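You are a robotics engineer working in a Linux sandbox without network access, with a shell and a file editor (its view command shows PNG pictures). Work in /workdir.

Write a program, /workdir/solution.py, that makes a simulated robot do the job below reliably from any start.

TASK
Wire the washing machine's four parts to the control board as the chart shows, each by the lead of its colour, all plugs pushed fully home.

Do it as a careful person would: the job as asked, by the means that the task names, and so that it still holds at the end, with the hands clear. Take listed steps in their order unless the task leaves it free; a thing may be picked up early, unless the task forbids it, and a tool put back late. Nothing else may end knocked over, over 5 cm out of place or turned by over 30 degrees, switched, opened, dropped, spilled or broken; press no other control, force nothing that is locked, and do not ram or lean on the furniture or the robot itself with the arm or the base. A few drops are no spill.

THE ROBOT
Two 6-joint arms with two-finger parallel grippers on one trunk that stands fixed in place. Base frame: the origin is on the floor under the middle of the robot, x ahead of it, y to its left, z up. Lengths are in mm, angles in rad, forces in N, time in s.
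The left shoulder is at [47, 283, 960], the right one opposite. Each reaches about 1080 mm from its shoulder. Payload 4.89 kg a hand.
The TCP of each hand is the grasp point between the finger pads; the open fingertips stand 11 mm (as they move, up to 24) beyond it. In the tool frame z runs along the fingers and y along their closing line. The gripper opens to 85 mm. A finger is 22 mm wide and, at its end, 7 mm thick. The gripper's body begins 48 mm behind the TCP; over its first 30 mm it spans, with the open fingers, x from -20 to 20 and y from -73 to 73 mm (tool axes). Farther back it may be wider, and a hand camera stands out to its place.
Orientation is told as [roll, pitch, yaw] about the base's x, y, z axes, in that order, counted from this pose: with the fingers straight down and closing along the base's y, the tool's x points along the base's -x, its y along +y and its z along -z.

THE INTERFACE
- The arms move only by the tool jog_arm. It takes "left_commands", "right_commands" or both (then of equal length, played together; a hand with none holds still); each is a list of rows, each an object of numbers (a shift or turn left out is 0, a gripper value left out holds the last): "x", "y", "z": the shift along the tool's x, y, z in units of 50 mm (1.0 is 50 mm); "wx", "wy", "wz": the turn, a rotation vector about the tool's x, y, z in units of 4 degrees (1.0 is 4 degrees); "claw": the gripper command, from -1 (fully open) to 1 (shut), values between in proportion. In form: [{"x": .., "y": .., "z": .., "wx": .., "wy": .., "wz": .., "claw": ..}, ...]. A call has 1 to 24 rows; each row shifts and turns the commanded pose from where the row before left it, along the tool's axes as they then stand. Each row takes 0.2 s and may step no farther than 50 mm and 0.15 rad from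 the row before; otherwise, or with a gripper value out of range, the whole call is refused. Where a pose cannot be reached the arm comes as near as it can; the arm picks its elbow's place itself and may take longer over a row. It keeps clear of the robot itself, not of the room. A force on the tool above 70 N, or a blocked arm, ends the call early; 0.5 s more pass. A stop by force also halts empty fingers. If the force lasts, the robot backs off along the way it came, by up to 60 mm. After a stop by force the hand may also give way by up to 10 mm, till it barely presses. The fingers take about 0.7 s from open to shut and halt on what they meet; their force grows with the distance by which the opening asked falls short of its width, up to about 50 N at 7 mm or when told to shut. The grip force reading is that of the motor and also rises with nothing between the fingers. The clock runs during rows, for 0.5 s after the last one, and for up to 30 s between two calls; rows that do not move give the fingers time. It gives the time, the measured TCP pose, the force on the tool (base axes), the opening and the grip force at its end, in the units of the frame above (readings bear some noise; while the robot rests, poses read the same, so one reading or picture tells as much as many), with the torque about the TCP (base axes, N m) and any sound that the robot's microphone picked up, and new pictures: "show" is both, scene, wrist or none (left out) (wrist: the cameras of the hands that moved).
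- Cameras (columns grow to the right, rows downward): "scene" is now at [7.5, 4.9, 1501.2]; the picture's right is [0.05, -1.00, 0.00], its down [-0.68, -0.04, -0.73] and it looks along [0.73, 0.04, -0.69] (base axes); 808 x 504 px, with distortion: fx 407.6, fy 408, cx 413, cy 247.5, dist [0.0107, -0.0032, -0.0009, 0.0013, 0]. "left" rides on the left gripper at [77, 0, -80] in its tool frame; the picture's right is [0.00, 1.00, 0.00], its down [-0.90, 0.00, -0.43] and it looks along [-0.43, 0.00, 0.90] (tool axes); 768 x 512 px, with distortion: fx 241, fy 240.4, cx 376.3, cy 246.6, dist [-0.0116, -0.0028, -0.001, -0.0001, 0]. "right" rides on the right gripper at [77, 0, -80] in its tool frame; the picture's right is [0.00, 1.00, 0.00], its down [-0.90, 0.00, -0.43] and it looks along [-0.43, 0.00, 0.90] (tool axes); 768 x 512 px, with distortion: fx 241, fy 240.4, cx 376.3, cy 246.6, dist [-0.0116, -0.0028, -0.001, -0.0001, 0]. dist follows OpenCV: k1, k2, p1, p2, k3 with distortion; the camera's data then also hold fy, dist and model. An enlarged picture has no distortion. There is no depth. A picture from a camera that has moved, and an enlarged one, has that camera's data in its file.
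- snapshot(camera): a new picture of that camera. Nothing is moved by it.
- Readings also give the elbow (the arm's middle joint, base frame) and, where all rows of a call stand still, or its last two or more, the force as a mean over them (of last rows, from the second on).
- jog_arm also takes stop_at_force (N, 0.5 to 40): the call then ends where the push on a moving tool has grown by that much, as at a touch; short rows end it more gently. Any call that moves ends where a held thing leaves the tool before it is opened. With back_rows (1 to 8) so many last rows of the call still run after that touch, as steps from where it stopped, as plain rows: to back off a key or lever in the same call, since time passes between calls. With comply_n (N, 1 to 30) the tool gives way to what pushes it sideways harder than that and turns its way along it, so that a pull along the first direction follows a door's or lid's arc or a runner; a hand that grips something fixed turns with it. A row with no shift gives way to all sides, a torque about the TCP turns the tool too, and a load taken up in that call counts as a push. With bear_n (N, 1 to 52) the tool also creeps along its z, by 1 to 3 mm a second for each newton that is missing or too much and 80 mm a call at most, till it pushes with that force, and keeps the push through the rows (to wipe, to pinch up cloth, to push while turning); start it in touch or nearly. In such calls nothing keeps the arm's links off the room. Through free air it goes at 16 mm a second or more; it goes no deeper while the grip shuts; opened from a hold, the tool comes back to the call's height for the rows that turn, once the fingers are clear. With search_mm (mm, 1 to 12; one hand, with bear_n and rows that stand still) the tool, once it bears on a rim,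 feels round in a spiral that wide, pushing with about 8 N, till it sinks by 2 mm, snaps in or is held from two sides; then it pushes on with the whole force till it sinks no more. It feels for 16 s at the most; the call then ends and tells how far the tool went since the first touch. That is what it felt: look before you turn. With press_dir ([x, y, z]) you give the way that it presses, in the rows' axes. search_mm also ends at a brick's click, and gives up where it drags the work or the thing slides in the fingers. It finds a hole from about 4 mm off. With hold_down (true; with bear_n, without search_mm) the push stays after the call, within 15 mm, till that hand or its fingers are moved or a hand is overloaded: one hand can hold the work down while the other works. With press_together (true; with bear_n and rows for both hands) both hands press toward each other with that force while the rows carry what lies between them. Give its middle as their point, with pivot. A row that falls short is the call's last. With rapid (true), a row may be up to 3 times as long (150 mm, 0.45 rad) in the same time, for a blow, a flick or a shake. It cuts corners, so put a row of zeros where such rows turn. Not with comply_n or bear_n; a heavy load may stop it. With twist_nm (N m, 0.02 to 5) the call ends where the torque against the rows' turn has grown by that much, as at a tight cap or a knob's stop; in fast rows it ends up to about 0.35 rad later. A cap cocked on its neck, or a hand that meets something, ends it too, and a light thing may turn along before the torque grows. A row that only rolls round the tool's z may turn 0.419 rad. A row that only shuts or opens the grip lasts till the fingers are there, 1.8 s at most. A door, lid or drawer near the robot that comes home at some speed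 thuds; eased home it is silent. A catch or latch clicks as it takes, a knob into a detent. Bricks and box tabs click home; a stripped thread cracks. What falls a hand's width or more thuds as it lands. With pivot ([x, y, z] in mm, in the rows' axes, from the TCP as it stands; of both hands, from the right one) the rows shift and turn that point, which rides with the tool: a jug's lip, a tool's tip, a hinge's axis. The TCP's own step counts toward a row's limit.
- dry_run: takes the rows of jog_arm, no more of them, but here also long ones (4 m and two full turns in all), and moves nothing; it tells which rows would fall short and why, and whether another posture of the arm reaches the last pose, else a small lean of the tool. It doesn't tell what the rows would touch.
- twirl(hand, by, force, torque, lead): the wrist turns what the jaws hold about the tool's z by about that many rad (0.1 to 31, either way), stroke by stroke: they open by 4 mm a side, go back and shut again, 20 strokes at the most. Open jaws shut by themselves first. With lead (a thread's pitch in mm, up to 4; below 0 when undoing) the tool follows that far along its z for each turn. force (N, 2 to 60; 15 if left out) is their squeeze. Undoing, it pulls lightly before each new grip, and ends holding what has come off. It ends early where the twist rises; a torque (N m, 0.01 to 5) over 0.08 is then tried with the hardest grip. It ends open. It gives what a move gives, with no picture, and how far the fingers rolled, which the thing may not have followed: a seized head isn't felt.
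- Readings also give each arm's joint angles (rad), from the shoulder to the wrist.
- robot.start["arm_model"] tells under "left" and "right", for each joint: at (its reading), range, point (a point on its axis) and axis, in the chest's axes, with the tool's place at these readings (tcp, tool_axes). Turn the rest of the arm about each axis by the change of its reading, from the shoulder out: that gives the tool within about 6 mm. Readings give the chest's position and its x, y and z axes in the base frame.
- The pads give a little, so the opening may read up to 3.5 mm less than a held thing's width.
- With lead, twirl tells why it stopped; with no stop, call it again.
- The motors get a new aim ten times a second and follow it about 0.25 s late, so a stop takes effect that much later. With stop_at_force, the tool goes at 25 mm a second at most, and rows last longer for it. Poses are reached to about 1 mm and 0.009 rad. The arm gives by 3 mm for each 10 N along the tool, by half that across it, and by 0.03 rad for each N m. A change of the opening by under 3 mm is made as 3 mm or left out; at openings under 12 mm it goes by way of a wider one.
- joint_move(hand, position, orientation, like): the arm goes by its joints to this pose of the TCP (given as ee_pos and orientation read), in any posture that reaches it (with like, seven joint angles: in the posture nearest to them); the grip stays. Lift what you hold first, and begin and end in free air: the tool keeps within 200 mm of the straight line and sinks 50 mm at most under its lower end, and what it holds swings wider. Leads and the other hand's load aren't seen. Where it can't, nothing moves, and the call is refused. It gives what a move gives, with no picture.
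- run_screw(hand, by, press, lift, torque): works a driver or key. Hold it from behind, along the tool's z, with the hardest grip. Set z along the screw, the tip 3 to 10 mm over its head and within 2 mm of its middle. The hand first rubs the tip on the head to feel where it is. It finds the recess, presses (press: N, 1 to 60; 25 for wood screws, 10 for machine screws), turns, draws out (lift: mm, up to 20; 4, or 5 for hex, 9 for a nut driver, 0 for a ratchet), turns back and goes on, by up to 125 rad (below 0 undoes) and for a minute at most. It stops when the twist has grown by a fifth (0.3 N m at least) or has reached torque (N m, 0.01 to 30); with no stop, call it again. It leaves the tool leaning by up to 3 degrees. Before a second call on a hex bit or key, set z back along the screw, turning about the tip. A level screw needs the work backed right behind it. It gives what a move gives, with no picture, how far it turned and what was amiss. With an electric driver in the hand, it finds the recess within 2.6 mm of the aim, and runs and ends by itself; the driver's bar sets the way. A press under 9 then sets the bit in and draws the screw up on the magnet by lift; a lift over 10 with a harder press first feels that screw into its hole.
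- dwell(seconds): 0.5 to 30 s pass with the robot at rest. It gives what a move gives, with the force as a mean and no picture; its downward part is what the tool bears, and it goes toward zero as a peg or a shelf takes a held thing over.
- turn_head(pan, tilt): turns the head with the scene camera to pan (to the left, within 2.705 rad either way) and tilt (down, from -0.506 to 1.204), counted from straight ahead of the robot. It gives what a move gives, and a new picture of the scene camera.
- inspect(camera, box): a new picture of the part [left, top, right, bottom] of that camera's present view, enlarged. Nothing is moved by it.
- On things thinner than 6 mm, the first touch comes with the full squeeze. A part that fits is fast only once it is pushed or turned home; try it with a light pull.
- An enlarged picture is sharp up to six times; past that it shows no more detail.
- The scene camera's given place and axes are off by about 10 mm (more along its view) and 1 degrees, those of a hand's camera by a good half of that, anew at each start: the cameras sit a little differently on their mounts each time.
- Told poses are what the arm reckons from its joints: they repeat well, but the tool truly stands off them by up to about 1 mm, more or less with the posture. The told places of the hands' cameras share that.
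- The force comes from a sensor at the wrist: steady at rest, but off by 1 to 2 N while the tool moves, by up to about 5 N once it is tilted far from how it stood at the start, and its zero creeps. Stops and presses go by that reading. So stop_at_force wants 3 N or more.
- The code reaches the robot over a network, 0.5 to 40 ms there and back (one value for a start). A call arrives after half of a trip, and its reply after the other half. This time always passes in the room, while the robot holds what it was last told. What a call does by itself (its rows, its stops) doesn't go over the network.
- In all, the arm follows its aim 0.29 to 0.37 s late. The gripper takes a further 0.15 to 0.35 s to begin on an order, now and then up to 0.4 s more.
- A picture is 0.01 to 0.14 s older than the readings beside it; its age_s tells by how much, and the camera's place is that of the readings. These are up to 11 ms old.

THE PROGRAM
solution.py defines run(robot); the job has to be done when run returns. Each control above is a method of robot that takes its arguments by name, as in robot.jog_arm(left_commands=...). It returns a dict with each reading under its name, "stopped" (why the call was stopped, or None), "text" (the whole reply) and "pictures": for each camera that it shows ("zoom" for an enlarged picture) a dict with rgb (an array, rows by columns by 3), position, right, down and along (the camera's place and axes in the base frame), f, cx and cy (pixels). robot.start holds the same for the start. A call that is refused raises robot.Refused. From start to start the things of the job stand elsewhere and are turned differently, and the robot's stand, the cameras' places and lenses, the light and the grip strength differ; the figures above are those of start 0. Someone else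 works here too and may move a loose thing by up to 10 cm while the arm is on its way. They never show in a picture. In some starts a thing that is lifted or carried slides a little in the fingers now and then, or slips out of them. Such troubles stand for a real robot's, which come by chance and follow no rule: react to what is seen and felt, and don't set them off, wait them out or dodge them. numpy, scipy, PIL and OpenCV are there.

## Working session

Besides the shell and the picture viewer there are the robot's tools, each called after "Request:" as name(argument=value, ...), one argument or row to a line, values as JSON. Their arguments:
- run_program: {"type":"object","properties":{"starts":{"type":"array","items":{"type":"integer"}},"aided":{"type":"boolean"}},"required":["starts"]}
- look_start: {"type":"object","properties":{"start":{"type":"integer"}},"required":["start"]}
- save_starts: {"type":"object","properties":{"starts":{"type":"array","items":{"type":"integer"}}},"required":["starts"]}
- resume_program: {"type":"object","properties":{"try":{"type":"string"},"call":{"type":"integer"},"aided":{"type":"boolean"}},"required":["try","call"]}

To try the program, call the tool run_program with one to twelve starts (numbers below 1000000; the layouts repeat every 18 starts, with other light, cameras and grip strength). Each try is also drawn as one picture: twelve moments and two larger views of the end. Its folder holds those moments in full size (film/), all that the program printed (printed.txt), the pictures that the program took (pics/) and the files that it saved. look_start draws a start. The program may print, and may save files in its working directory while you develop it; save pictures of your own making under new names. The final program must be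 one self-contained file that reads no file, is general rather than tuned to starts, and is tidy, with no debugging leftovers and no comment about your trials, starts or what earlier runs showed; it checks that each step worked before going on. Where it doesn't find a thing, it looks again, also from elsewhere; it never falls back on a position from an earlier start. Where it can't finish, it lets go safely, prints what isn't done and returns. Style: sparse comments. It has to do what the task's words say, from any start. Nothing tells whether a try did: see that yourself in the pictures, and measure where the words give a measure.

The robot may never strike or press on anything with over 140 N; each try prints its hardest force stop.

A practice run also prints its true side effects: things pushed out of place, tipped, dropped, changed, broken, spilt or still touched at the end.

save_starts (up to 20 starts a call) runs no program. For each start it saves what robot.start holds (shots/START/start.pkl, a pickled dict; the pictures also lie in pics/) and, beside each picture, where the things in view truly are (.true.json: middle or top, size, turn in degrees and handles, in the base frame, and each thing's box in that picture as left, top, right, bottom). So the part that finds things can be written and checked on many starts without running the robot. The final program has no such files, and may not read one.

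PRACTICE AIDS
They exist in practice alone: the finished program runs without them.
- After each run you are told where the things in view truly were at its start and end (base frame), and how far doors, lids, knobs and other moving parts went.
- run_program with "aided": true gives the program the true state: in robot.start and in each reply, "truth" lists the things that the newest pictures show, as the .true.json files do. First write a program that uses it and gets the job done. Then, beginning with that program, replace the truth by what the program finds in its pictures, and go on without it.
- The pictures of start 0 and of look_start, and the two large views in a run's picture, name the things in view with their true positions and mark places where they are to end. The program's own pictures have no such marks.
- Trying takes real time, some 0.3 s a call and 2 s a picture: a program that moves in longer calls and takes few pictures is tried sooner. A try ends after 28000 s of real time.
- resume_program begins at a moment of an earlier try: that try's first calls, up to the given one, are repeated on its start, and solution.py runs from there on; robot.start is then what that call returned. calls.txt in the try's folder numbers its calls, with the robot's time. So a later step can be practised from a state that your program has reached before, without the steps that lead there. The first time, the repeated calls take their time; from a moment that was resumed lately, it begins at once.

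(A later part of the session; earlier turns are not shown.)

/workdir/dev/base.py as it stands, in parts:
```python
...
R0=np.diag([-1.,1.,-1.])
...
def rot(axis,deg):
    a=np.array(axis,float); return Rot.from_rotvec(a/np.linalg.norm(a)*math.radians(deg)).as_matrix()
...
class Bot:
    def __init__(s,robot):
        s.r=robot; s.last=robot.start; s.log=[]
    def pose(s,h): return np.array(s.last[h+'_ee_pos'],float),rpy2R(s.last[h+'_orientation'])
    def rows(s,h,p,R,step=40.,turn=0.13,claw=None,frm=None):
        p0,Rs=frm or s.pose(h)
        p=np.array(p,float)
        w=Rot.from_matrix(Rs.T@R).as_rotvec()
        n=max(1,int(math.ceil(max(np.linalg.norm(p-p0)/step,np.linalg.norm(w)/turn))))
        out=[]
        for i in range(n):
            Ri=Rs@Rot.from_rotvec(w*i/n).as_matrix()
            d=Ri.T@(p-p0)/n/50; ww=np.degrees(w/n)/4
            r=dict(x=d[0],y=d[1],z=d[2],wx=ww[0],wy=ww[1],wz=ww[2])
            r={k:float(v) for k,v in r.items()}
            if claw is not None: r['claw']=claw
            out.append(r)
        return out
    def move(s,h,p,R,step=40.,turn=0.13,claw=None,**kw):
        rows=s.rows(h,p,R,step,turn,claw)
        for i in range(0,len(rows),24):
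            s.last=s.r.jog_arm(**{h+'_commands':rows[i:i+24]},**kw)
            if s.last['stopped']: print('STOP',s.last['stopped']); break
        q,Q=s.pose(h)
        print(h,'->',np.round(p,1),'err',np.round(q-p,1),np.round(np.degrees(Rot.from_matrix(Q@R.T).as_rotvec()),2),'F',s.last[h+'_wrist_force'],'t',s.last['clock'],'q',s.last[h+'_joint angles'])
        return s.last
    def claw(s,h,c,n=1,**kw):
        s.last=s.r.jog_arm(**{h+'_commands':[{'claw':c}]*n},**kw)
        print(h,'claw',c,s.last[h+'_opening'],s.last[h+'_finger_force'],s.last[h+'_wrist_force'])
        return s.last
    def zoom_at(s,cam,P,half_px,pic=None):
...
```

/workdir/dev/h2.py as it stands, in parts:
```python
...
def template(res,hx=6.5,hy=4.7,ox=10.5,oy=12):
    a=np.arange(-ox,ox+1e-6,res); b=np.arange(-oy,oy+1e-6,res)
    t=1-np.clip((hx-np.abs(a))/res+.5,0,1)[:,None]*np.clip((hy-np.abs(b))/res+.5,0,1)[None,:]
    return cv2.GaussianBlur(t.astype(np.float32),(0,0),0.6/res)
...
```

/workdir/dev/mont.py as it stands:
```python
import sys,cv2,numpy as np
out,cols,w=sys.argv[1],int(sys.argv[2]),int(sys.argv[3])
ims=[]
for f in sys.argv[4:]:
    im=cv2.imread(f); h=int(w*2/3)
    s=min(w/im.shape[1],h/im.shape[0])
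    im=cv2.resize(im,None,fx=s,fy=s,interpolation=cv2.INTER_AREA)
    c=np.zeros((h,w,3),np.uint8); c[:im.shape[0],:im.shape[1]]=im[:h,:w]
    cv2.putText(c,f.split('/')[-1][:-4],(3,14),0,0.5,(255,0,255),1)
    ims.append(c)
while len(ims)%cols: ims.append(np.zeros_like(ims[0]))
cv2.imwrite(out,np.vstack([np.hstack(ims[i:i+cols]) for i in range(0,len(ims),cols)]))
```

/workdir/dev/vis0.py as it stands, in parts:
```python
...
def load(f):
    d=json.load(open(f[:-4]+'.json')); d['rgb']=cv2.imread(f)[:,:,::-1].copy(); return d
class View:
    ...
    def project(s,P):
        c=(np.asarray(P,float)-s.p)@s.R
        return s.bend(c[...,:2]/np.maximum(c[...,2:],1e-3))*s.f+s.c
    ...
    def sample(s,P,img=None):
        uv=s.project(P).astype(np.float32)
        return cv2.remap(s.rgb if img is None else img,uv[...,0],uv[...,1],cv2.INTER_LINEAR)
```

View /workdir/v/a.png

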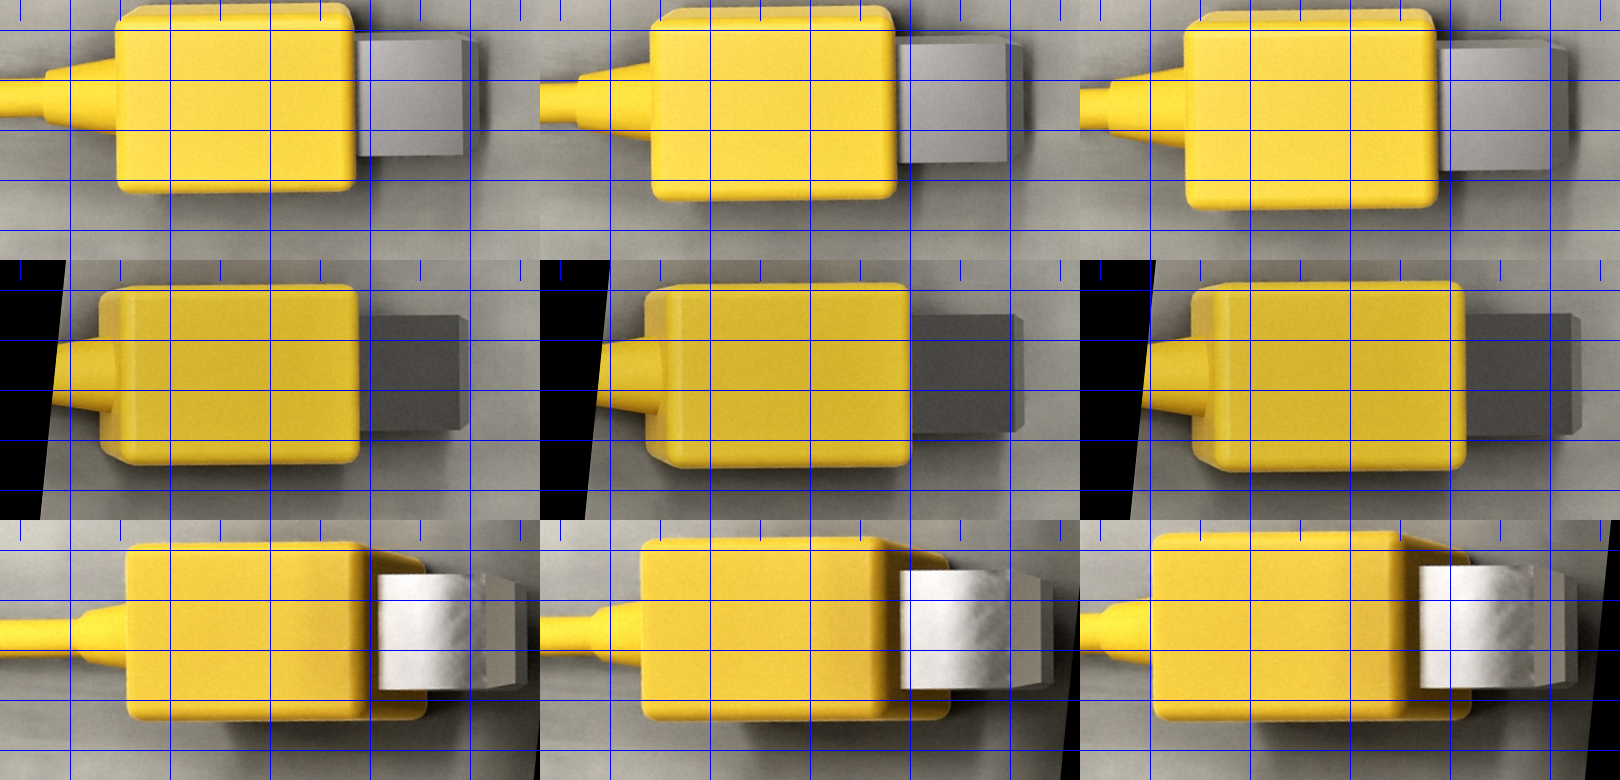

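```bash
cd /workdir; cat > dev/e4.py <<'E'
def grasp_pose(c,n,a,back=13.,clear=1.):
    n=np.array(n,float); a=math.radians(a)
    z=n*math.sin(a)-Z*math.cos(a); x=n*math.cos(a)+Z*math.sin(a)
    R=np.c_[x,np.cross(z,x),z]
    corner=np.array([c[0],c[1],740+clear])+n*(12-back)
    return corner+11*x-23.5*z,R
def extra(r):
    return [l for l in r['text'].split('\n') if not l.startswith(('left_','right_','chest','head','clock','left joints','right joints'))]
def run(robot):
    b=Bot(robot)
    yaw=math.radians(1); n=np.array([-math.sin(yaw),math.cos(yaw),0]); c=np.array([758,524,747.5])-3*n
    p,R=grasp_pose(c,n,60)
    b.move('left',[740,480,900],rot(Z,-90)@R0,claw=0.1)
    b.move('left',p+[0,0,50],R)
    b.move('left',p,R,stop_at_force=6)
    b.claw('left',1)
    p,R=b.pose('left')
    tip=R.T@(c+25*n-p); print('tip',tip)
    b.move('left',p+[0,-50,130],R)
    R2=rot(X,-90)@rot(Z,-1)@R
    b.move('left',p+[0,-80,130],R2)
    S=np.array([838.8,209.5,787])
    t=S-R2@tip
    b.move('left',t+[0,0,50],R2)
    r=b.move('left',t+[0,0,12],R2,show='wrist')
    b.zoom_at('left',S+[0,0,20],80,r['pictures']['left'])
    b.zoom_at('scene',S,67)
    for z in (4,2,0,-2,-4,-6,-8,-10,-12,-14,-16,-18,-20,-22):
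        r=b.move('left',t+[0,0,z],R2); print(z,r['left_torque'],extra(r))
        if r['left_wrist_force'][2]>45: break
    b.zoom_at('left',S+[0,0,10],80)
    b.zoom_at('scene',S,67)
    b.move('left',t+[0,0,-13],R2)
    b.claw('left',0.3)
    b.move('left',t-60*R2[:,2],R2)
    b.zoom_at('left',S+[0,0,10],80)
    b.zoom_at('scene',S,140)
E
cat dev/base.py dev/e4.py > solution.py
cat > dev/last.sh <<'E'
#!/bin/bash
ls -d /workdir/runs/* | tail -1
E
chmod +x dev/last.sh
```

```text
(no output)
```

Request:
run_program(
  starts=[0],
)

```text
start 0: the program ran to its end; ended at 35 s after 36 calls; force stops 0; side effects: none; picture: runs/006_start0/film.png
truly, at the start (base frame, mm): red lead middle [753.0, -239.0, 743.0]; red plug middle [736.0, -63.0, 747.0], turned 6.0 degrees; red plug middle [771.0, -414.0, 747.0], turned -174.0 degrees; blue lead middle [753.0, 346.0, 744.0]; blue plug middle [758.0, 524.0, 747.0], turned 1.0 degrees; blue plug middle [767.0, 171.0, 747.0], turned -179.0 degrees; yellow lead middle [660.0, -119.0, 743.0]; yellow plug middle [640.0, 57.0, 747.0], turned 6.0 degrees; yellow plug middle [679.0, -294.0, 747.0], turned -174.0 degrees; green lead middle [724.0, 189.0, 743.0]; green plug middle [764.0, 361.0, 747.0], turned -13.0 degrees; green plug middle [684.0, 17.0, 747.0], turned 167.0 degrees
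truly, at the end (base frame, mm): red lead middle [753.0, -239.0, 743.0]; red plug middle [736.0, -63.0, 747.0], turned 6.0 degrees; red plug middle [771.0, -414.0, 747.0], turned -174.0 degrees; blue lead middle [747.0, 178.0, 835.0]; blue plug middle [840.0, 210.0, 796.0], turned 1.0 degrees; blue plug middle [742.0, 138.0, 750.0], turned 87.0 degrees; yellow lead middle [660.0, -119.0, 743.0]; yellow plug middle [640.0, 57.0, 747.0], turned 6.0 degrees; yellow plug middle [679.0, -294.0, 747.0], turned -174.0 degrees; green lead middle [724.0, 189.0, 743.0]; green plug middle [764.0, 361.0, 747.0], turned -13.0 degrees; green plug middle [684.0, 17.0, 747.0], turned 167.0 degrees; wiring chart middle [1144.0, 20.0, 873.0], turned -93.0 degrees
, 0.0, 1.194, 2.028, 1.044, -1.672]
2 [-0.12, -0.13, 0.09] []
left -> [839.  224.4 827.8] err [0.2 0.1 0.6] [0.22 0.22 0.13] F [-0.5, 0.4, -0.1] t 20.4 q [-0.075, 0.881, 0.0, 1.189, 2.023, 1.054, -1.658]
0 [-0.09, -0.08, 0.07] []
left -> [839.  224.4 825.8] err [0.  0.3 0.7] [0.1  0.12 0.19] F [0.6, -0.2, 2.0] t 21.3 q [-0.075, 0.881, 0.0, 1.192, 2.03, 1.052, -1.658]
-2 [-0.07, -0.04, 0.05] []
left -> [839.  224.4 823.8] err [ 0.2 -0.3  0.9] [-0.13 -0.13  0.1 ] F [2.2, -0.2, 3.9] t 22.2 q [-0.077, 0.883, 0.0, 1.197, 2.042, 1.049, -1.658]
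-4 [-0.15, -0.15, 0.08] []
left -> [839.  224.4 821.8] err [0.5 0.  1.4] [-0.18 -0.23  0.16] F [1.1, -0.2, 7.2] t 23.1 q [-0.077, 0.885, 0.0, 1.199, 2.046, 1.047, -1.658]
-6 [-0.17, -0.26, 0.15] []
left -> [839.  224.4 819.8] err [ 0.4 -0.3  0.6] [-0.13 -0.33 -0.13] F [5.0, -0.9, 8.3] t 24.0 q [-0.077, 0.89, 0.0, 1.197, 2.046, 1.049, -1.665]
-8 [-0.23, -0.15, 0.12] []
left -> [839.  224.4 817.8] err [ 0.6 -0.4  2.1] [-0.3   0.02 -0.16] F [4.3, -3.0, 12.0] t 24.8 q [-0.077, 0.894, 0.0, 1.192, 2.039, 1.047, -1.665]
-10 [-0.25, -0.21, 0.12] []
left -> [839.  224.4 815.8] err [ 0.7 -0.4  2.9] [-0.13 -0.23 -0.01] F [4.9, -3.3, 16.3] t 25.7 q [-0.077, 0.892, 0.0, 1.199, 2.051, 1.049, -1.662]
-12 [-0.39, -0.23, 0.15] []
left -> [839.  224.4 813.8] err [ 0.5 -0.2  1.8] [-0.3  -0.33  0.16] F [8.1, -5.4, 17.1] t 26.6 q [-0.077, 0.895, 0.0, 1.203, 2.059, 1.045, -1.662]
-14 [-0.65, -0.27, 0.13] ['heard: snap']
left -> [839.  224.4 811.8] err [ 0.6 -0.3  2.4] [ 0.1  -0.08 -0.1 ] F [8.1, -7.6, 22.5] t 27.6 q [-0.075, 0.901, 0.0, 1.194, 2.049, 1.052, -1.662]
-16 [-0.51, -0.22, 0.13] []
left -> [839.  224.4 809.8] err [ 0.6 -0.2  4.4] [-0.01 -0.08  0.02] F [9.2, -8.4, 30.2] t 28.5 q [-0.077, 0.901, 0.0, 1.196, 2.051, 1.049, -1.662]
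-18 [-0.54, -0.05, 0.16] []
left -> [839.  224.4 807.8] err [ 0.5 -0.1  6.2] [-0.41 -0.43  0.1 ] F [7.7, -8.2, 42.9] t 29.4 q [-0.079, 0.901, 0.0, 1.201, 2.059, 1.042, -1.663]
-20 [-0.72, -0.04, 0.1] []
left -> [839.  224.4 805.8] err [ 0.6 -0.2  6.9] [-0.41 -0.08  0.13] F [6.7, -8.6, 56.7] t 30.2 q [-0.079, 0.904, 0.0, 1.196, 2.054, 1.044, -1.662]
-22 [-0.8, -0.09, 0.13] []
left -> [839.  224.4 814.8] err [ 0.7 -0.3 -2.1] [-0.18  0.02 -0.04] F [8.1, -11.7, 53.2] t 31.3 q [-0.077, 0.904, 0.0, 1.192, 2.051, 1.047, -1.663]
left claw 0.3 32.8 11.5 [15.7, -15.3, 43.2]
left -> [839.  254.3 879.8] err [ -5.8   3.  -24.1] [1.43 2.89 0.54] F [-1.0, -0.5, -1.1] t 34.5 q [-0.112, 0.843, 0.0, 1.159, 1.897, 1.082, -1.688]
```

```bash
cd /workdir; cd $(dev/last.sh); cut -c1-120 printed.txt | head -24; python3 ../../dev/mont.py ../../v/a.png 3 560 pics/*zoom.png
```

```text
left -> [740 480 900] err [-0.7  0.7  0.5] [ 0.   -0.17  0.1 ] F [-0.7, -1.3, 0.2] t 3.3 q [-0.288, 0.545, 0.0, 1.506, 2
left -> [758.3 505.2 812.3] err [ 0.1 -0.1  0.1] [0.1  0.14 0.04] F [3.1, -1.6, -0.2] t 5.8 q [-0.014, 0.906, 0.0, 1.489
left -> [758.3 505.2 762.3] err [0.3 0.  0.1] [ 0.1   0.14 -0.02] F [2.0, -0.5, -0.2] t 8.5 q [-0.014, 0.997, 0.0, 1.475
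left claw 1 18.0 49.9 [2.2, -0.2, -0.3]
tip [ 7.42139658 -0.14783751 42.80255814]
left -> [758.5 455.2 892.4] err [-1.   0.2 -0.1] [-0.    0.06 -0.02] F [2.3, -1.0, -1.2] t 11.4 q [0.058, 0.778, 0.0, 1.
left -> [758.5 425.2 892.4] err [ 0.6 -0.6  0.2] [-0.07 -0.23 -0.24] F [-0.4, 0.2, -0.5] t 14.7 q [-0.367, 0.634, 0.0, 1
left -> [839.  224.4 877.8] err [ 0.5  0.6 -0.8] [-0.01 -0.08  0.19] F [0.3, 0.6, -0.5] t 16.8 q [-0.077, 0.824, 0.0, 1.
left -> [839.  224.4 839.8] err [-0.3  0.2 -0. ] [0.1  0.12 0.07] F [0.0, -0.2, -0.2] t 17.6 q [-0.077, 0.866, 0.0, 1.18
left -> [839.  224.4 831.8] err [ 0.1  0.2 -0.1] [0.1  0.22 0.13] F [-1.3, -0.1, -0.4] t 18.7 q [-0.077, 0.876, 0.0, 1.1
4 [-0.04, -0.18, 0.12] []
left -> [839.  224.4 829.8] err [ 0.4 -0.2  0.1] [-0.42 -0.42 -0.41] F [-0.8, 0.4, -0.6] t 19.6 q [-0.079, 0.878, 0.0, 1
2 [-0.12, -0.13, 0.09] []
left -> [839.  224.4 827.8] err [0.2 0.1 0.6] [0.22 0.22 0.13] F [-0.5, 0.4, -0.1] t 20.4 q [-0.075, 0.881, 0.0, 1.189, 
0 [-0.09, -0.08, 0.07] []
left -> [839.  224.4 825.8] err [0.  0.3 0.7] [0.1  0.12 0.19] F [0.6, -0.2, 2.0] t 21.3 q [-0.075, 0.881, 0.0, 1.192, 2
-2 [-0.07, -0.04, 0.05] []
left -> [839.  224.4 823.8] err [ 0.2 -0.3  0.9] [-0.13 -0.13  0.1 ] F [2.2, -0.2, 3.9] t 22.2 q [-0.077, 0.883, 0.0, 1.
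-4 [-0.15, -0.15, 0.08] []
left -> [839.  224.4 821.8] err [0.5 0.  1.4] [-0.18 -0.23  0.16] F [1.1, -0.2, 7.2] t 23.1 q [-0.077, 0.885, 0.0, 1.199
-6 [-0.17, -0.26, 0.15] []
left -> [839.  224.4 819.8] err [ 0.4 -0.3  0.6] [-0.13 -0.33 -0.13] F [5.0, -0.9, 8.3] t 24.0 q [-0.077, 0.89, 0.0, 1.1
-8 [-0.23, -0.15, 0.12] []
left -> [839.  224.4 817.8] err [ 0.6 -0.4  2.1] [-0.3   0.02 -0.16] F [4.3, -3.0, 12.0] t 24.8 q [-0.077, 0.894, 0.0, 1
```

View /workdir/v/a.png

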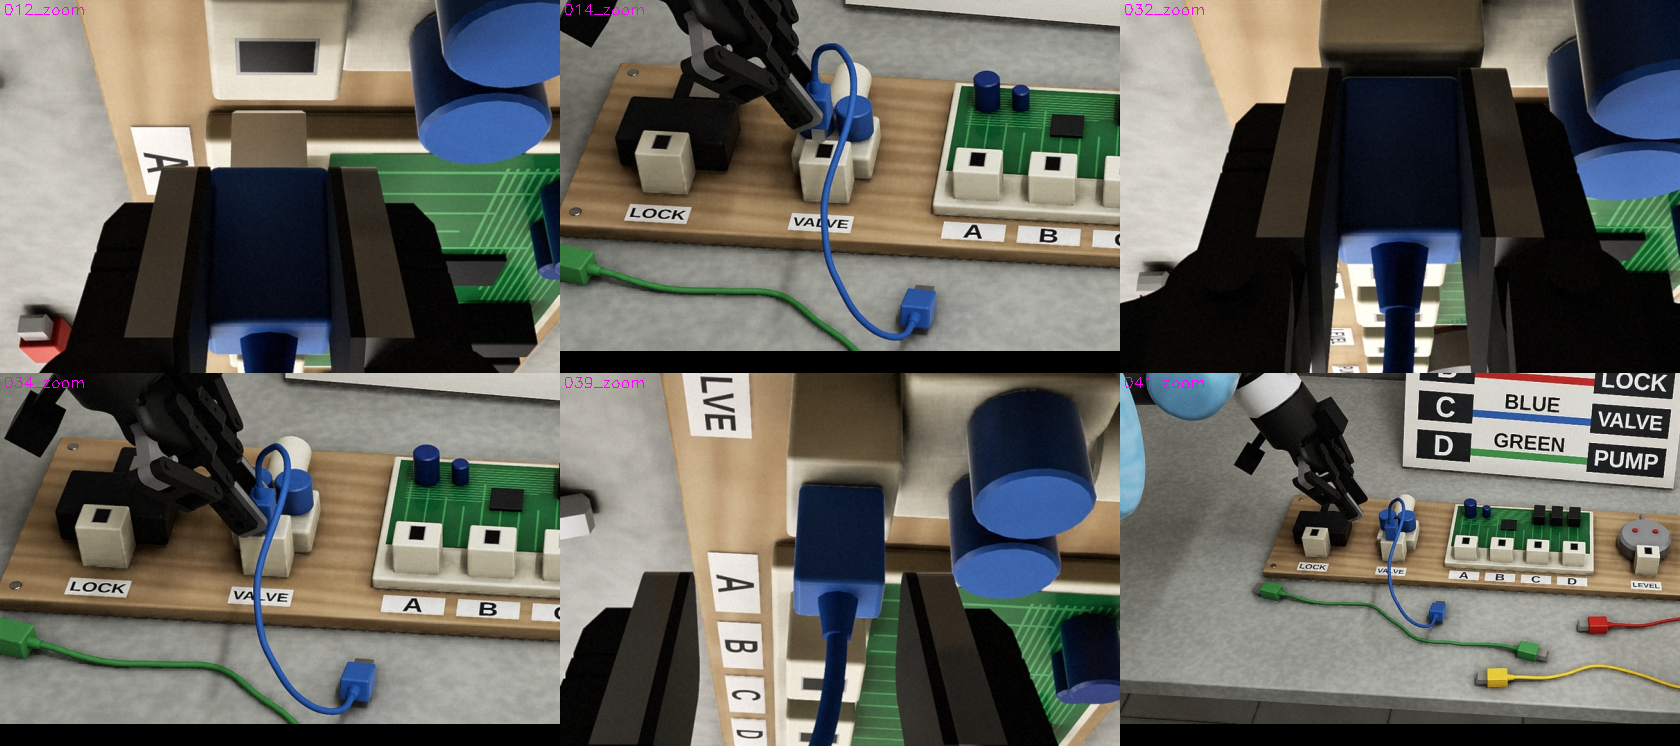

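```bash
cd /workdir; python3 - <<'E'
s=open('dev/base.py').read()
s=s.replace("s.r=robot; s.last=robot.start; s.log=[]","s.r=robot; s.last=robot.start; s.cmd={h:s.pose(h) for h in ('left','right')}; s.quiet=False")
s=s.replace("p0,Rs=frm or s.pose(h)","p0,Rs=frm or s.cmd[h]")
s=s.replace("""            if s.last['stopped']: print('STOP',s.last['stopped']); break
        q,Q=s.pose(h)
        print(""","""            if s.last['stopped']: break
        q,Q=s.pose(h)
        s.cmd[h]=(q,Q) if s.last['stopped'] else (np.array(p,float),R)
        if not s.quiet: print(""")
s=s.replace(",'q',s.last[h+'_joint angles'])",",s.last['stopped'] or '')")
s+='''
def grasp_pose(c,n,a,back=13.,clear=1.):
    n=np.array(n,float); a=math.radians(a)
    z=n*math.sin(a)-Z*math.cos(a); x=n*math.cos(a)+Z*math.sin(a)
    R=np.c_[x,np.cross(z,x),z]
    corner=np.array([c[0],c[1],740+clear])+n*(12-back)
    return corner+11*x-23.5*z,R
def extra(r):
    return [l for l in r['text'].split('\\n') if not l.startswith(('left_','right_','chest','head','clock','left joints','right joints'))]
'''
open('dev/base.py','w').write(s)
E
cat > dev/e5.py <<'E'
def run(robot):
    b=Bot(robot); b.quiet=True
    yaw=math.radians(1); n=np.array([-math.sin(yaw),math.cos(yaw),0]); c=np.array([758,524,747.5])-3*n
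    p,R=grasp_pose(c,n,60)
    b.move('left',[740,480,900],rot(Z,-90)@R0,claw=0.1)
    b.move('left',p+[0,0,50],R)
    b.move('left',p,R,stop_at_force=6)
    b.claw('left',1)
    p,R=b.pose('left')
    tip=R.T@(c+25*n-p)
    b.move('left',p+[0,-50,100],R)
    R2=rot(X,-90)@rot(Z,-1)@R
    b.move('left',p+[0,-80,100],R2)
    S=np.array([839.3,315.8,787])
    b.move('left',S-R2@tip+[0,0,30],R2)
    def trial(name,d,Q=np.eye(3)):
        R3=Q@R2; t=S+[d[0],d[1],0]-R3@tip
        b.move('left',t+[0,0,5],R3); q0,_=b.pose('left'); f0=np.array(b.last['left_wrist_force'])
        r=b.move('left',t+[0,0,-9],R3,step=1.0,stop_at_force=7)
        q,Rq=b.pose('left')
        print(name,d,'start',np.round(q0-t,1),'tip',np.round(q+Rq@tip-S,1),'F',np.round(r['left_wrist_force']-f0,1),extra(r)[:1] if not r['stopped'] else 'stop')
        b.move('left',q+[0,0,15],R3)
        q,Rq=b.pose('left'); print('      resync err',np.round(q-b.cmd['left'][0],1)); b.cmd['left']=(q,Rq)
    for d in ([0,0],[0,1],[0,-1],[0,2],[0,-2],[0,3],[0,-3],[1,0],[-1,0],[2,0],[-2,0],[3,0],[-3,0]): trial('off',d)
    for a in (5,-5,10,-10): trial('tiltx %d'%a,[0,0],rot(X,a))
    for a in (5,10): trial('yaw %d'%a,[0,0],rot(Z,a))
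    b.move('left',S-R2@tip+[0,0,60],R2)
    R4=rot(Z,90)@R2
    b.move('left',S-R4@tip+[0,0,60],R4)
    trial('yaw90',[0,0],rot(Z,90))
    R4=rot(Z,179.9)@R2
    b.move('left',S-R4@tip+[0,0,60],R4)
    trial('yaw180',[0,0],rot(Z,180))
    t=S+[2.5,-2.5,0]-R4@tip
    b.move('left',t+[0,0,2],R4)
    r=b.last=robot.jog_arm(left_commands=[{}]*3,bear_n=35,search_mm=6,press_dir=[float(x) for x in R4.T@-Z])
    q,Rq=b.pose('left'); print('search',np.round(q+Rq@tip-S,1),r['left_wrist_force'],r['clock'],extra(r),r['stopped'])
    b.zoom_at('scene',S,100)
    b.cmd['left']=(q,Rq)
    b.claw('left',0.4)
    b.quiet=False
    b.move('left',q-60*R4[:,2],R4)
    b.zoom_at('scene',S,100)
E
cat dev/base.py dev/e5.py > solution.py
```

```text
(no output)
```

Request:
run_program(
  starts=[0],
)

```text
start 0: the program ran to its end; ended at 135 s after 81 calls; force stops 0; side effects: none; picture: runs/007_start0/film.png
truly, at the start (base frame, mm): red lead middle [753.0, -239.0, 743.0]; red plug middle [736.0, -63.0, 747.0], turned 6.0 degrees; red plug middle [771.0, -414.0, 747.0], turned -174.0 degrees; blue lead middle [753.0, 346.0, 744.0]; blue plug middle [758.0, 524.0, 747.0], turned 1.0 degrees; blue plug middle [767.0, 171.0, 747.0], turned -179.0 degrees; yellow lead middle [660.0, -119.0, 743.0]; yellow plug middle [640.0, 57.0, 747.0], turned 6.0 degrees; yellow plug middle [679.0, -294.0, 747.0], turned -174.0 degrees; green lead middle [724.0, 189.0, 743.0]; green plug middle [764.0, 361.0, 747.0], turned -13.0 degrees; green plug middle [684.0, 17.0, 747.0], turned 167.0 degrees
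truly, at the end (base frame, mm): red lead middle [753.0, -239.0, 743.0]; red plug middle [736.0, -63.0, 747.0], turned 6.0 degrees; red plug middle [771.0, -414.0, 747.0], turned -174.0 degrees; blue lead middle [862.0, 237.0, 811.0]; blue plug middle [840.0, 314.0, 801.0], turned 180.0 degrees; blue plug middle [777.0, 119.0, 750.0], turned 121.0 degrees; yellow lead middle [660.0, -119.0, 743.0]; yellow plug middle [640.0, 57.0, 747.0], turned 6.0 degrees; yellow plug middle [679.0, -294.0, 747.0], turned -174.0 degrees; green lead middle [724.0, 189.0, 743.0]; green plug middle [764.0, 361.0, 747.0], turned -13.0 degrees; green plug middle [684.0, 17.0, 747.0], turned 167.0 degrees; wiring chart middle [1144.0, 20.0, 873.0], turned -93.0 degrees
p [ 1.   0.5 -1.9] F [ 0.5 -1.3  0.4] stop
      resync err [-0.5  0.9  0.1]
off [0, -2] start [ 0.8 -0.4  5.1] tip [ 0.3 -1.4 -3. ] F [ 1.   1.3 -0.2] stop
      resync err [ 0.  -1.5  0.2]
off [0, 3] start [-0.5  0.4  5.8] tip [-0.6  3.6 -0.8] F [ 0.6 -0.3  1.4] stop
      resync err [-0.1 -0.1 -0.4]
off [0, -3] start [ 0.  -0.   5.1] tip [ 0.3 -2.1 -2.8] F [0.4 1.5 1. ] stop
      resync err [-0.1 -1.1 -0.3]
off [1, 0] start [-0.8 -0.1  5.2] tip [ 1.  -1.5 -5.1] F [ 0.8 -2.2  0.4] stop
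      resync err [-0.4  1.2 -0.1]
off [-1, 0] start [0.7 0.1 5.6] tip [ 0.5 -0.8 -4. ] F [ 4.6 -1.7 -2.5] stop
      resync err [-0.6  1.1  1.6]
off [2, 0] start [ 0.1 -0.8  4.9] tip [ 1.9 -0.2 -1.1] F [0.7 0.1 0.5] stop
      resync err [ 0.   0.1 -0.4]
off [-2, 0] start [0.1 0.2 4.9] tip [-1.6 -0.  -0.8] F [ 1.  -0.3  1.2] stop
      resync err [-0.3  0.  -0.2]
off [3, 0] start [-0.3 -0.2  4.4] tip [ 2.9 -0.  -0.9] F [-0.1  0.2  1.2] stop
      resync err [0.2 0.  0.1]
off [-3, 0] start [-0.6 -0.7  4.3] tip [-2.9 -0.3 -1. ] F [-0.9 -0.3  1.7] stop
      resync err [-0.4  0.  -0.4]
tiltx 5 [0, 0] start [0.5 0.1 5.4] tip [ 0.8 -0.8 -4.9] F [-1.  -1.   6.3] []
      resync err [-0.4  0.  -0.4]
tiltx -5 [0, 0] start [ 1.1 -1.   6.6] tip [ 1.2 -0.7 -3.2] F [ 0.8 -0.3  0.7] stop
      resync err [-0.6  0.4 -0.1]
tiltx 10 [0, 0] start [0.7 0.3 4.9] tip [ 0.8 -0.7 -4.2] F [0.  0.4 1.5] stop
      resync err [0.  0.  0.7]
tiltx -10 [0, 0] start [-0.2  0.2  4.5] tip [ 0.3 -0.4 -2. ] F [-1.1 -0.5  1.5] stop
      resync err [-0.4  0.1 -1. ]
yaw 5 [0, 0] start [-0.3  0.1  5.8] tip [ 0.7 -0.8 -3.2] F [ 0.  -1.2  1.4] stop
      resync err [-0.6  1.1 -0.6]
yaw 10 [0, 0] start [-0.2 -0.5  5.5] tip [ 0.4 -1.  -2.7] F [1.  1.2 0.7] stop
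      resync err [-0.7  0.2  0.2]
yaw90 [0, 0] start [0.7 0.5 4.3] tip [ 0.2  0.5 -0.8] F [-0.3  0.4  1.3] stop
      resync err [-0.4 -0.2 -1. ]
yaw180 [0, 0] start [-0.1 -0.3  5.7] tip [ 0.1 -0.9 -2.6] F [-0.3 -1.9  1.4] stop
      resync err [-0.1  0.7 -0.1]
search [ 0.6 -2.2 -9.3] [-3.1, 0.2, 3.9] 132.3 ['the left tool went since the first touch: [-1.7, -1.6, -8.8]', 'stopped in row 3 (left hand): it sank and bears again, or is held from two sides; the commanded pose is now the measured one'] stopped in row 3 (left hand): it sank and bears again, or is held from two sides; the commanded pose is now the measured one
left claw 0.4 25.6 0.1 [0.9, -0.5, 0.4]
left -> [840.3 266.8 869.1] err [ 0.4  0.3 -1.1] [-0.1  -0.14 -0.03] F [0.4, 0.2, -0.5] t 135.1
```

```bash
cd /workdir; cd $(dev/last.sh); cut -c1-220 printed.txt | head -28; python3 ../../dev/mont.py ../../v/a.png 2 560 pics/*zoom.png
```

```text
left claw 1 18.0 49.7 [2.0, -0.3, -0.4]
off [0, 0] start [0.7 1.  4.8] tip [ 0.5  1.2 -0.8] F [-0.5  0.   0.9] stop
      resync err [-0.3  0.1 -1. ]
off [0, 1] start [0.5 0.3 5.8] tip [ 0.5  0.2 -1.4] F [ 0.5 -0.5  0.5] stop
      resync err [-0.3  0.  -1. ]
off [0, -1] start [0.3 0.1 6.1] tip [ 0.8 -1.3 -4.8] F [ 0.4 -0.6 -0.3] stop
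      resync err [-1.   0.9 -0.2]
off [0, 2] start [ 0.4 -0.8  5.5] tip [ 1.   0.5 -1.9] F [ 0.5 -1.3  0.4] stop
      resync err [-0.5  0.9  0.1]
off [0, -2] start [ 0.8 -0.4  5.1] tip [ 0.3 -1.4 -3. ] F [ 1.   1.3 -0.2] stop
      resync err [ 0.  -1.5  0.2]
off [0, 3] start [-0.5  0.4  5.8] tip [-0.6  3.6 -0.8] F [ 0.6 -0.3  1.4] stop
      resync err [-0.1 -0.1 -0.4]
off [0, -3] start [ 0.  -0.   5.1] tip [ 0.3 -2.1 -2.8] F [0.4 1.5 1. ] stop
      resync err [-0.1 -1.1 -0.3]
off [1, 0] start [-0.8 -0.1  5.2] tip [ 1.  -1.5 -5.1] F [ 0.8 -2.2  0.4] stop
      resync err [-0.4  1.2 -0.1]
off [-1, 0] start [0.7 0.1 5.6] tip [ 0.5 -0.8 -4. ] F [ 4.6 -1.7 -2.5] stop
      resync err [-0.6  1.1  1.6]
off [2, 0] start [ 0.1 -0.8  4.9] tip [ 1.9 -0.2 -1.1] F [0.7 0.1 0.5] stop
      resync err [ 0.   0.1 -0.4]
off [-2, 0] start [0.1 0.2 4.9] tip [-1.6 -0.  -0.8] F [ 1.  -0.3  1.2] stop
      resync err [-0.3  0.  -0.2]
off [3, 0] start [-0.3 -0.2  4.4] tip [ 2.9 -0.  -0.9] F [-0.1  0.2  1.2] stop
      resync err [0.2 0.  0.1]
off [-3, 0] start [-0.6 -0.7  4.3] tip [-2.9 -0.3 -1. ] F [-0.9 -0.3  1.7] stop
      resync err [-0.4  0.  -0.4]
tiltx 5 [0, 0] start [0.5 0.1 5.4] tip [ 0.8 -0.8 -4.9] F [-1.  -1.   6.3] []
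```

View /workdir/v/a.png

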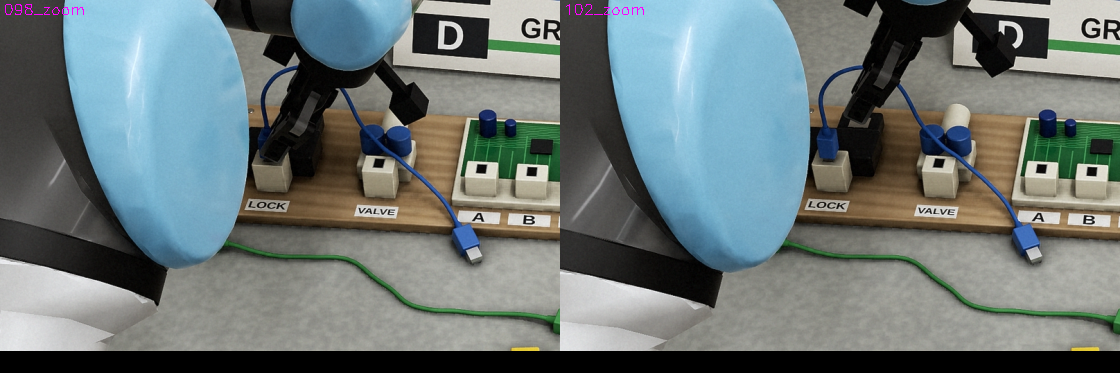

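```bash
cd /workdir; cat > dev/h4.py <<'E'
import sys; sys.path.insert(0,'dev')
from vis0 import *
import pickle
np.set_printoptions(precision=1,suppress=True,linewidth=160)
exec(open('dev/h2.py').read().split("S=np.array")[0].split("linewidth=160)")[1])
OFF=np.array([276,170,72,24,-24,-72,-170,-270.])
out=[];P=[]
for i in range(18):
    st=pickle.load(open(f'shots/{i}/start.pkl','rb'))
    v=View(st['pictures']['scene'])
    xs=np.arange(650,1100,1.); ys=np.arange(-500,500,1.)
    G=np.stack(np.broadcast_arrays(xs[:,None],ys[None,:],787.),-1)
    im=v.sample(G); g=im.astype(np.float32).mean(-1)
    T=cv2.GaussianBlur(template(1.,ox=11),(0,0),1.5)
    m=cv2.matchTemplate(g,T,cv2.TM_CCOEFF_NORMED); m=np.pad(m,((11,11),(12,12)))
    m=cv2.dilate(np.maximum(m,0)**3,np.ones((3,5)))
    best=(0,)
    for a in np.radians(np.arange(-20,20,.5)):
        s=sum(np.roll(m,(round(o*math.sin(a)),-round(o*math.cos(a))),(0,1)) for o in OFF)
        k=np.unravel_index(s.argmax(),s.shape)
        if s[k]>best[0]: best=(s[k],xs[k[0]],ys[k[1]],a)
    sc,x,y,a=best
    print(i,round(float(sc),2),x,y,round(math.degrees(a),1)); P.append((x,y,a))
    gu,gv=np.meshgrid(np.arange(40,-40,-1.),np.arange(330,-330,-1.),indexing='ij')
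    im=v.sample(np.array([x,y,787])+gu[...,None]*[math.cos(a),math.sin(a),0]+gv[...,None]*[-math.sin(a),math.cos(a),0])[:,:,::-1].copy()
    for o in OFF: cv2.line(im,(int(330-o),50),(int(330-o),70),(0,0,255),1)
    out.append(im)
cv2.imwrite('v/a.png',np.hstack([np.vstack(out[:9]),np.vstack(out[9:])]))
pickle.dump(P,open('dev/panels.pkl','wb'))
E
python3 dev/h4.py
```

```text
0 4.69 860.0 49.0 -2.0
1 3.95 924.0 -134.0 -1.0
2 5.02 828.0 -117.0 0.0
3 2.79 949.0 -51.0 1.0
4 6.07 841.0 -2.0 -0.5
5 6.15 832.0 -62.0 0.0
6 4.29 864.0 -52.0 -1.0
7 3.95 817.0 -35.0 -2.0
8 4.99 852.0 7.0 0.5
9 6.16 844.0 -9.0 -1.5
10 4.05 882.0 20.0 1.0
11 5.48 834.0 4.0 -0.5
12 6.19 836.0 -29.0 1.0
13 6.4 847.0 4.0 1.0
14 5.54 831.0 -29.0 0.0
15 5.57 872.0 -4.0 -0.5
16 6.15 853.0 91.0 -1.0
17 6.57 841.0 -15.0 0.0
```

View /workdir/v/a.png

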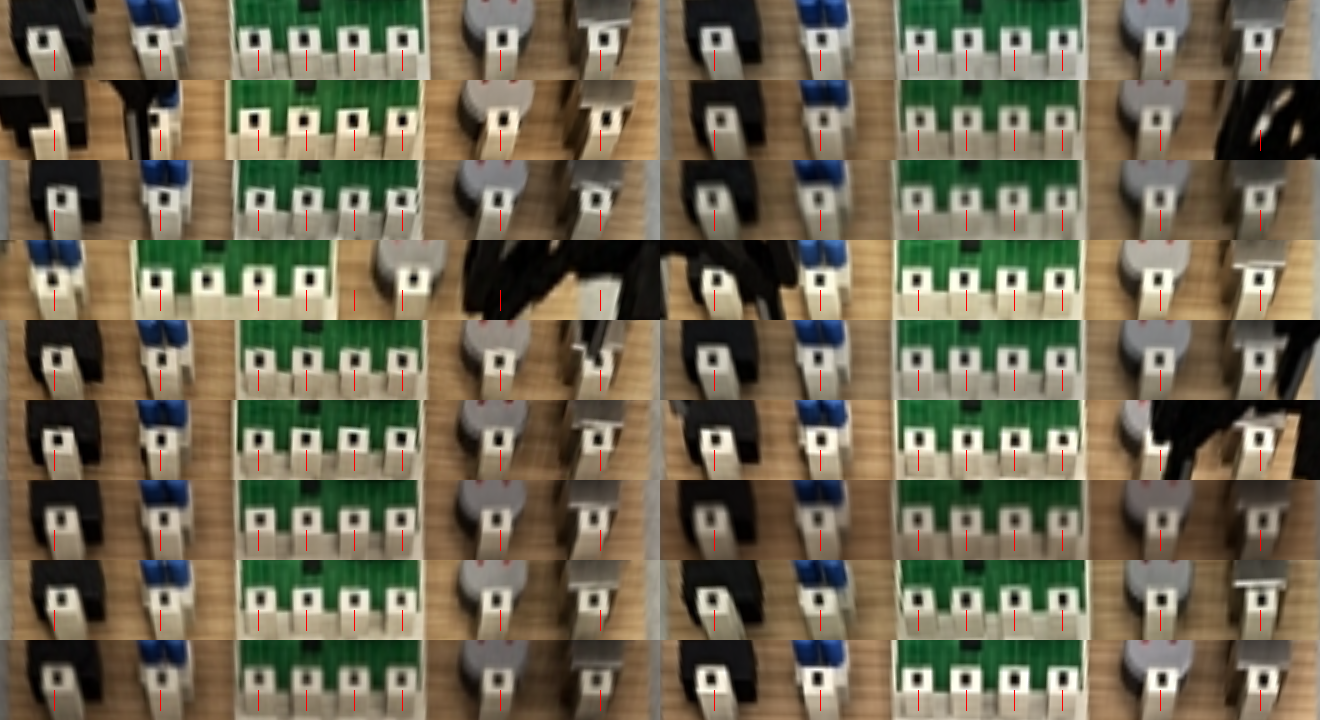

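```bash
cd /workdir; cat > dev/h5.py <<'E'
import sys; sys.path.insert(0,'dev')
from vis0 import *
FIX={'left':np.r_[-0.76,5.09,1.95,np.radians([.12,.61,-.25])],'right':np.r_[-.76,.87,6.67,np.radians([-.36,.77,.23])]}
# boxes u0,u1,v0,v1,top (panel frame, top relative to socket top)
B=[(-42,118,-322,322,-35),(12,52,241,311,-7),(52,95,251,283,-12),(12,50,146,194,-5),(17,41,145,195,27),(45,115,158,182,-5),(12,78,-203,-137,-2),(12,50,-298,-242,12),(48,100,-322,-240,30),(-22,102,-92,92,-22),(75,98,-75,78,3)]
B+=[(-12,12,o-15,o+15,0) for o in (276,170,72,24,-24,-72,-170,-270)]
out=[]
for f,h in (('runs/005_start0/pics/017_left.png','left'),('runs/005_start0/pics/040_right.png','right'),('runs/005_start0/pics/001_left.png','left')):
    pic=load(f); v=View(pic,FIX[h]); im=cv2.resize(v.rgb[:,:,::-1],None,fx=2,fy=2,interpolation=cv2.INTER_CUBIC)
    im=(255*(im/255)**.6).astype(np.uint8)
    for u0,u1,v0,v1,t in B[:11]:
        P=np.array([[u0,v0,t],[u1,v0,t],[u1,v1,t],[u0,v1,t]])+[839,39.4,787]
        cv2.polylines(im,[(v.project(P)*2+.5).astype(np.int32)],True,(0,0,255),1)
    y=int(v.project([880,40,780])[1]*2); out.append(im[max(0,y-200):y+200])
cv2.imwrite('v/a.png',np.vstack(out))
E
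ls runs/005_start0/pics/*right.png; python3 dev/h5.py
```

```text
runs/005_start0/pics/000_right.png
runs/005_start0/pics/026_right.png
runs/005_start0/pics/029_right.png
runs/005_start0/pics/033_right.png
runs/005_start0/pics/036_right.png
runs/005_start0/pics/040_right.png
runs/005_start0/pics/043_right.png
runs/005_start0/pics/047_right.png
```

View /workdir/v/a.png

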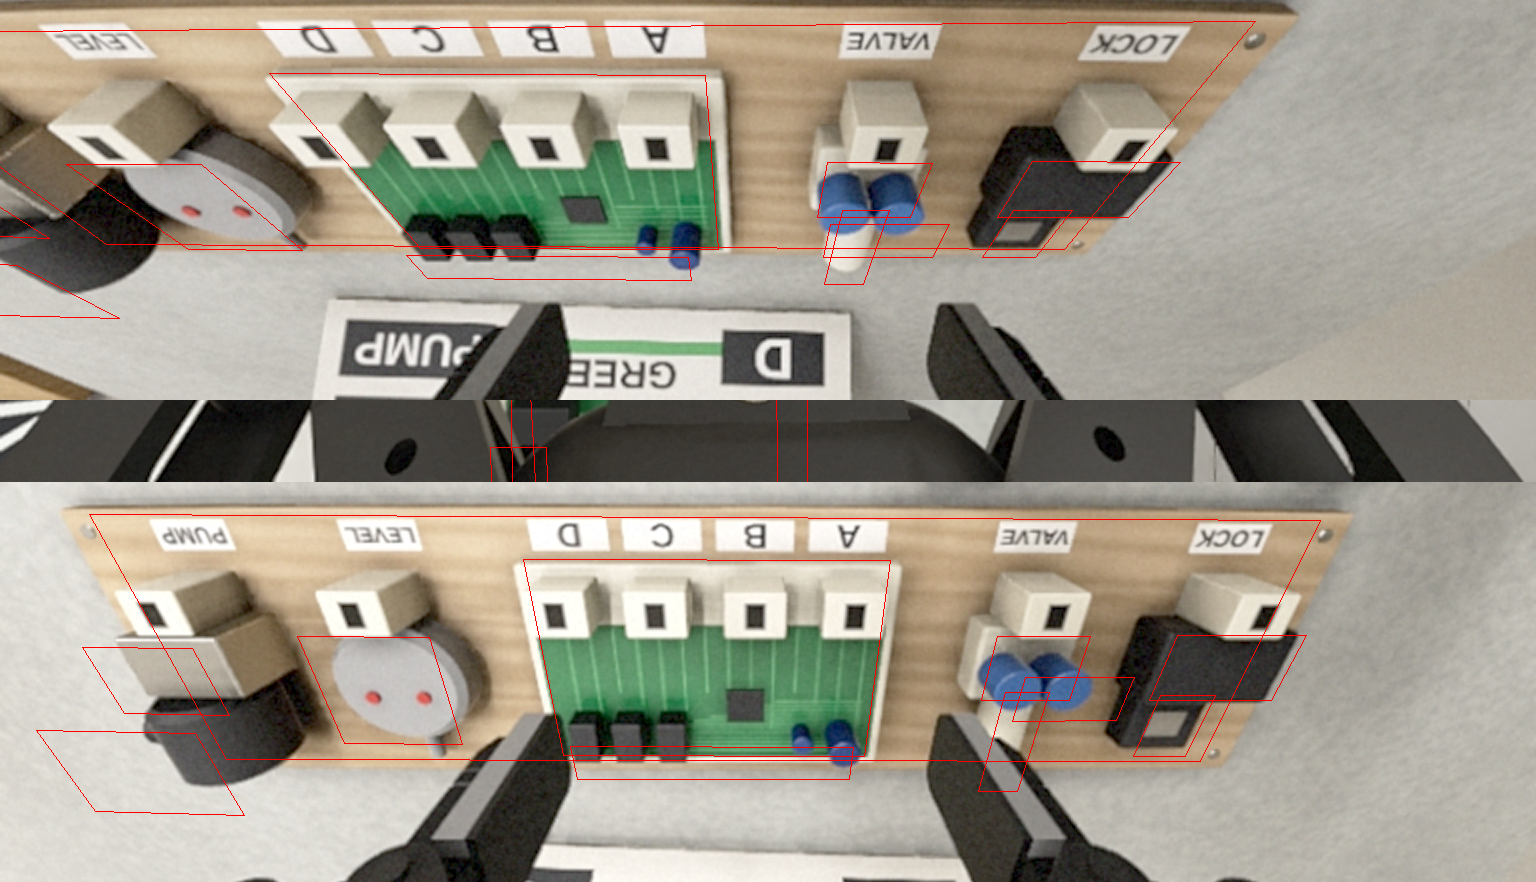

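```bash
cd /workdir; cat > dev/c1.py <<'E'
import sys; sys.path.insert(0,'dev')
from vis0 import *
import pickle,collections
np.set_printoptions(precision=2,suppress=True,linewidth=160)
D=collections.defaultdict(list)
for i in range(18):
    st=pickle.load(open(f'shots/{i}/start.pkl','rb'))
    for c in ('left','right'):
        v=View(st['pictures'][c]); hsv=cv2.cvtColor(v.rgb.astype(np.float32)/255,cv2.COLOR_RGB2HSV)
        tab=[]
        for th in json.load(open(f'shots/{i}/pics/000_{c}.true.json'))['things']:
            if 'plug' not in th['name']: continue
            l,t,r,b=th['box']
            if b>285 or l<30 or r>740: continue
            p=hsv[t:b,l:r].reshape(-1,3); s=p[:,1]*(p[:,2]>.1); k=s>=np.percentile(s,75)
            h=p[k,0]; h=np.where(h>300,h-360,h)
            D[th['name']].append([np.median(h),np.median(p[k,1]),np.median(p[k,2])])
            tab.append(np.median(v.rgb[t-8:b+8,l-8:r+8].reshape(-1,3),0))
        if tab:
            g=np.median(tab,0); D['table'].append(g/g[1]*[1,g[1],1])
for k,a in D.items(): print(k,len(a),'\n',np.percentile(np.array(a),[0,5,50,95,100],axis=0).T)
im=cv2.imread('runs/006_start0/pics/012_zoom.png')[:,:,::-1]
for p in ((330,370),(400,330),(300,250),(380,200),(190,370),(20,190),(460,400)): print(p,im[p[0]-3:p[0]+3,p[1]-3:p[1]+3].reshape(-1,3).mean(0),im[p[0]-3:p[0]+3,p[1]-3:p[1]+3].reshape(-1,3).std(0))
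im=cv2.imread('runs/002_start0/pics/001_zoom.png'); hsv=cv2.cvtColor(im.astype(np.float32)/255,cv2.COLOR_BGR2HSV)
for p in ((250,280),(150,320),(295,200),(320,600),(180,700),(110,455),(215,185),(245,180)): print(p,hsv[p[0]-1:p[0]+2,p[1]-1:p[1]+2].mean((0,1)))
E
python3 dev/c1.py
```

```text
Traceback (most recent call last):
  File "/workdir/dev/c1.py", line 13, in <module>
    l,t,r,b=th['box']
            ~~^^^^^^^
KeyError: 'box'
```

```bash
cd /workdir; sed -i "s/if 'plug' not in th\['name'\]: continue/if 'plug' not in th['name'] or 'box' not in th: continue/" dev/c1.py; python3 dev/c1.py 2>&1 | tail -40
```

```text
red plug 30 
 [[1.31 1.67 2.68 3.83 3.95]
 [0.74 0.77 0.83 0.87 0.89]
 [0.37 0.39 0.68 0.77 0.8 ]]
yellow plug 48 
 [[42.24 43.38 48.61 51.33 52.98]
 [ 0.65  0.68  0.76  0.84  0.89]
 [ 0.38  0.51  0.85  0.98  1.  ]]
green plug 42 
 [[111.69 115.1  122.   129.22 130.71]
 [  0.46   0.49   0.54   0.58   0.64]
 [  0.23   0.28   0.45   0.64   0.66]]
table 34 
 [[  0.96   0.97   1.03   1.11   1.13]
 [100.5  108.9  144.25 173.35 205.  ]
 [  0.8    0.84   0.91   1.     1.07]]
blue plug 44 
 [[215.56 215.81 218.37 220.46 221.54]
 [  0.58   0.63   0.73   0.79   0.85]
 [  0.33   0.38   0.51   0.72   0.85]]
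(330, 370) [ 8.92 15.19 30.08] [2.31 1.73 2.2 ]
(400, 330) [ 7.11 12.03 21.92] [2.69 2.24 2.37]
(300, 250) [55.19 45.69 35.64] [1.76 2.05 2.04]
(380, 200) [57.5  49.11 38.47] [2.07 2.02 2.44]
(190, 370) [113.22  97.03  74.69] [3.16 2.78 2.58]
(20, 190) [190.14 158.11 118.67] [2.31 2.46 2.38]
(460, 400) [20.19 30.33 57.47] [16.15 20.6  24.85]
(250, 280) [36.58  0.37  0.68]
(150, 320) [32.65  0.46  0.48]
(295, 200) [32.85  0.45  0.41]
(320, 600) [32.13  0.48  0.35]
(180, 700) [136.58   0.68   0.31]
(110, 455) [218.12   0.73   0.61]
(215, 185) [40.79  0.22  0.58]
(245, 180) [32.8   0.45  0.47]
```

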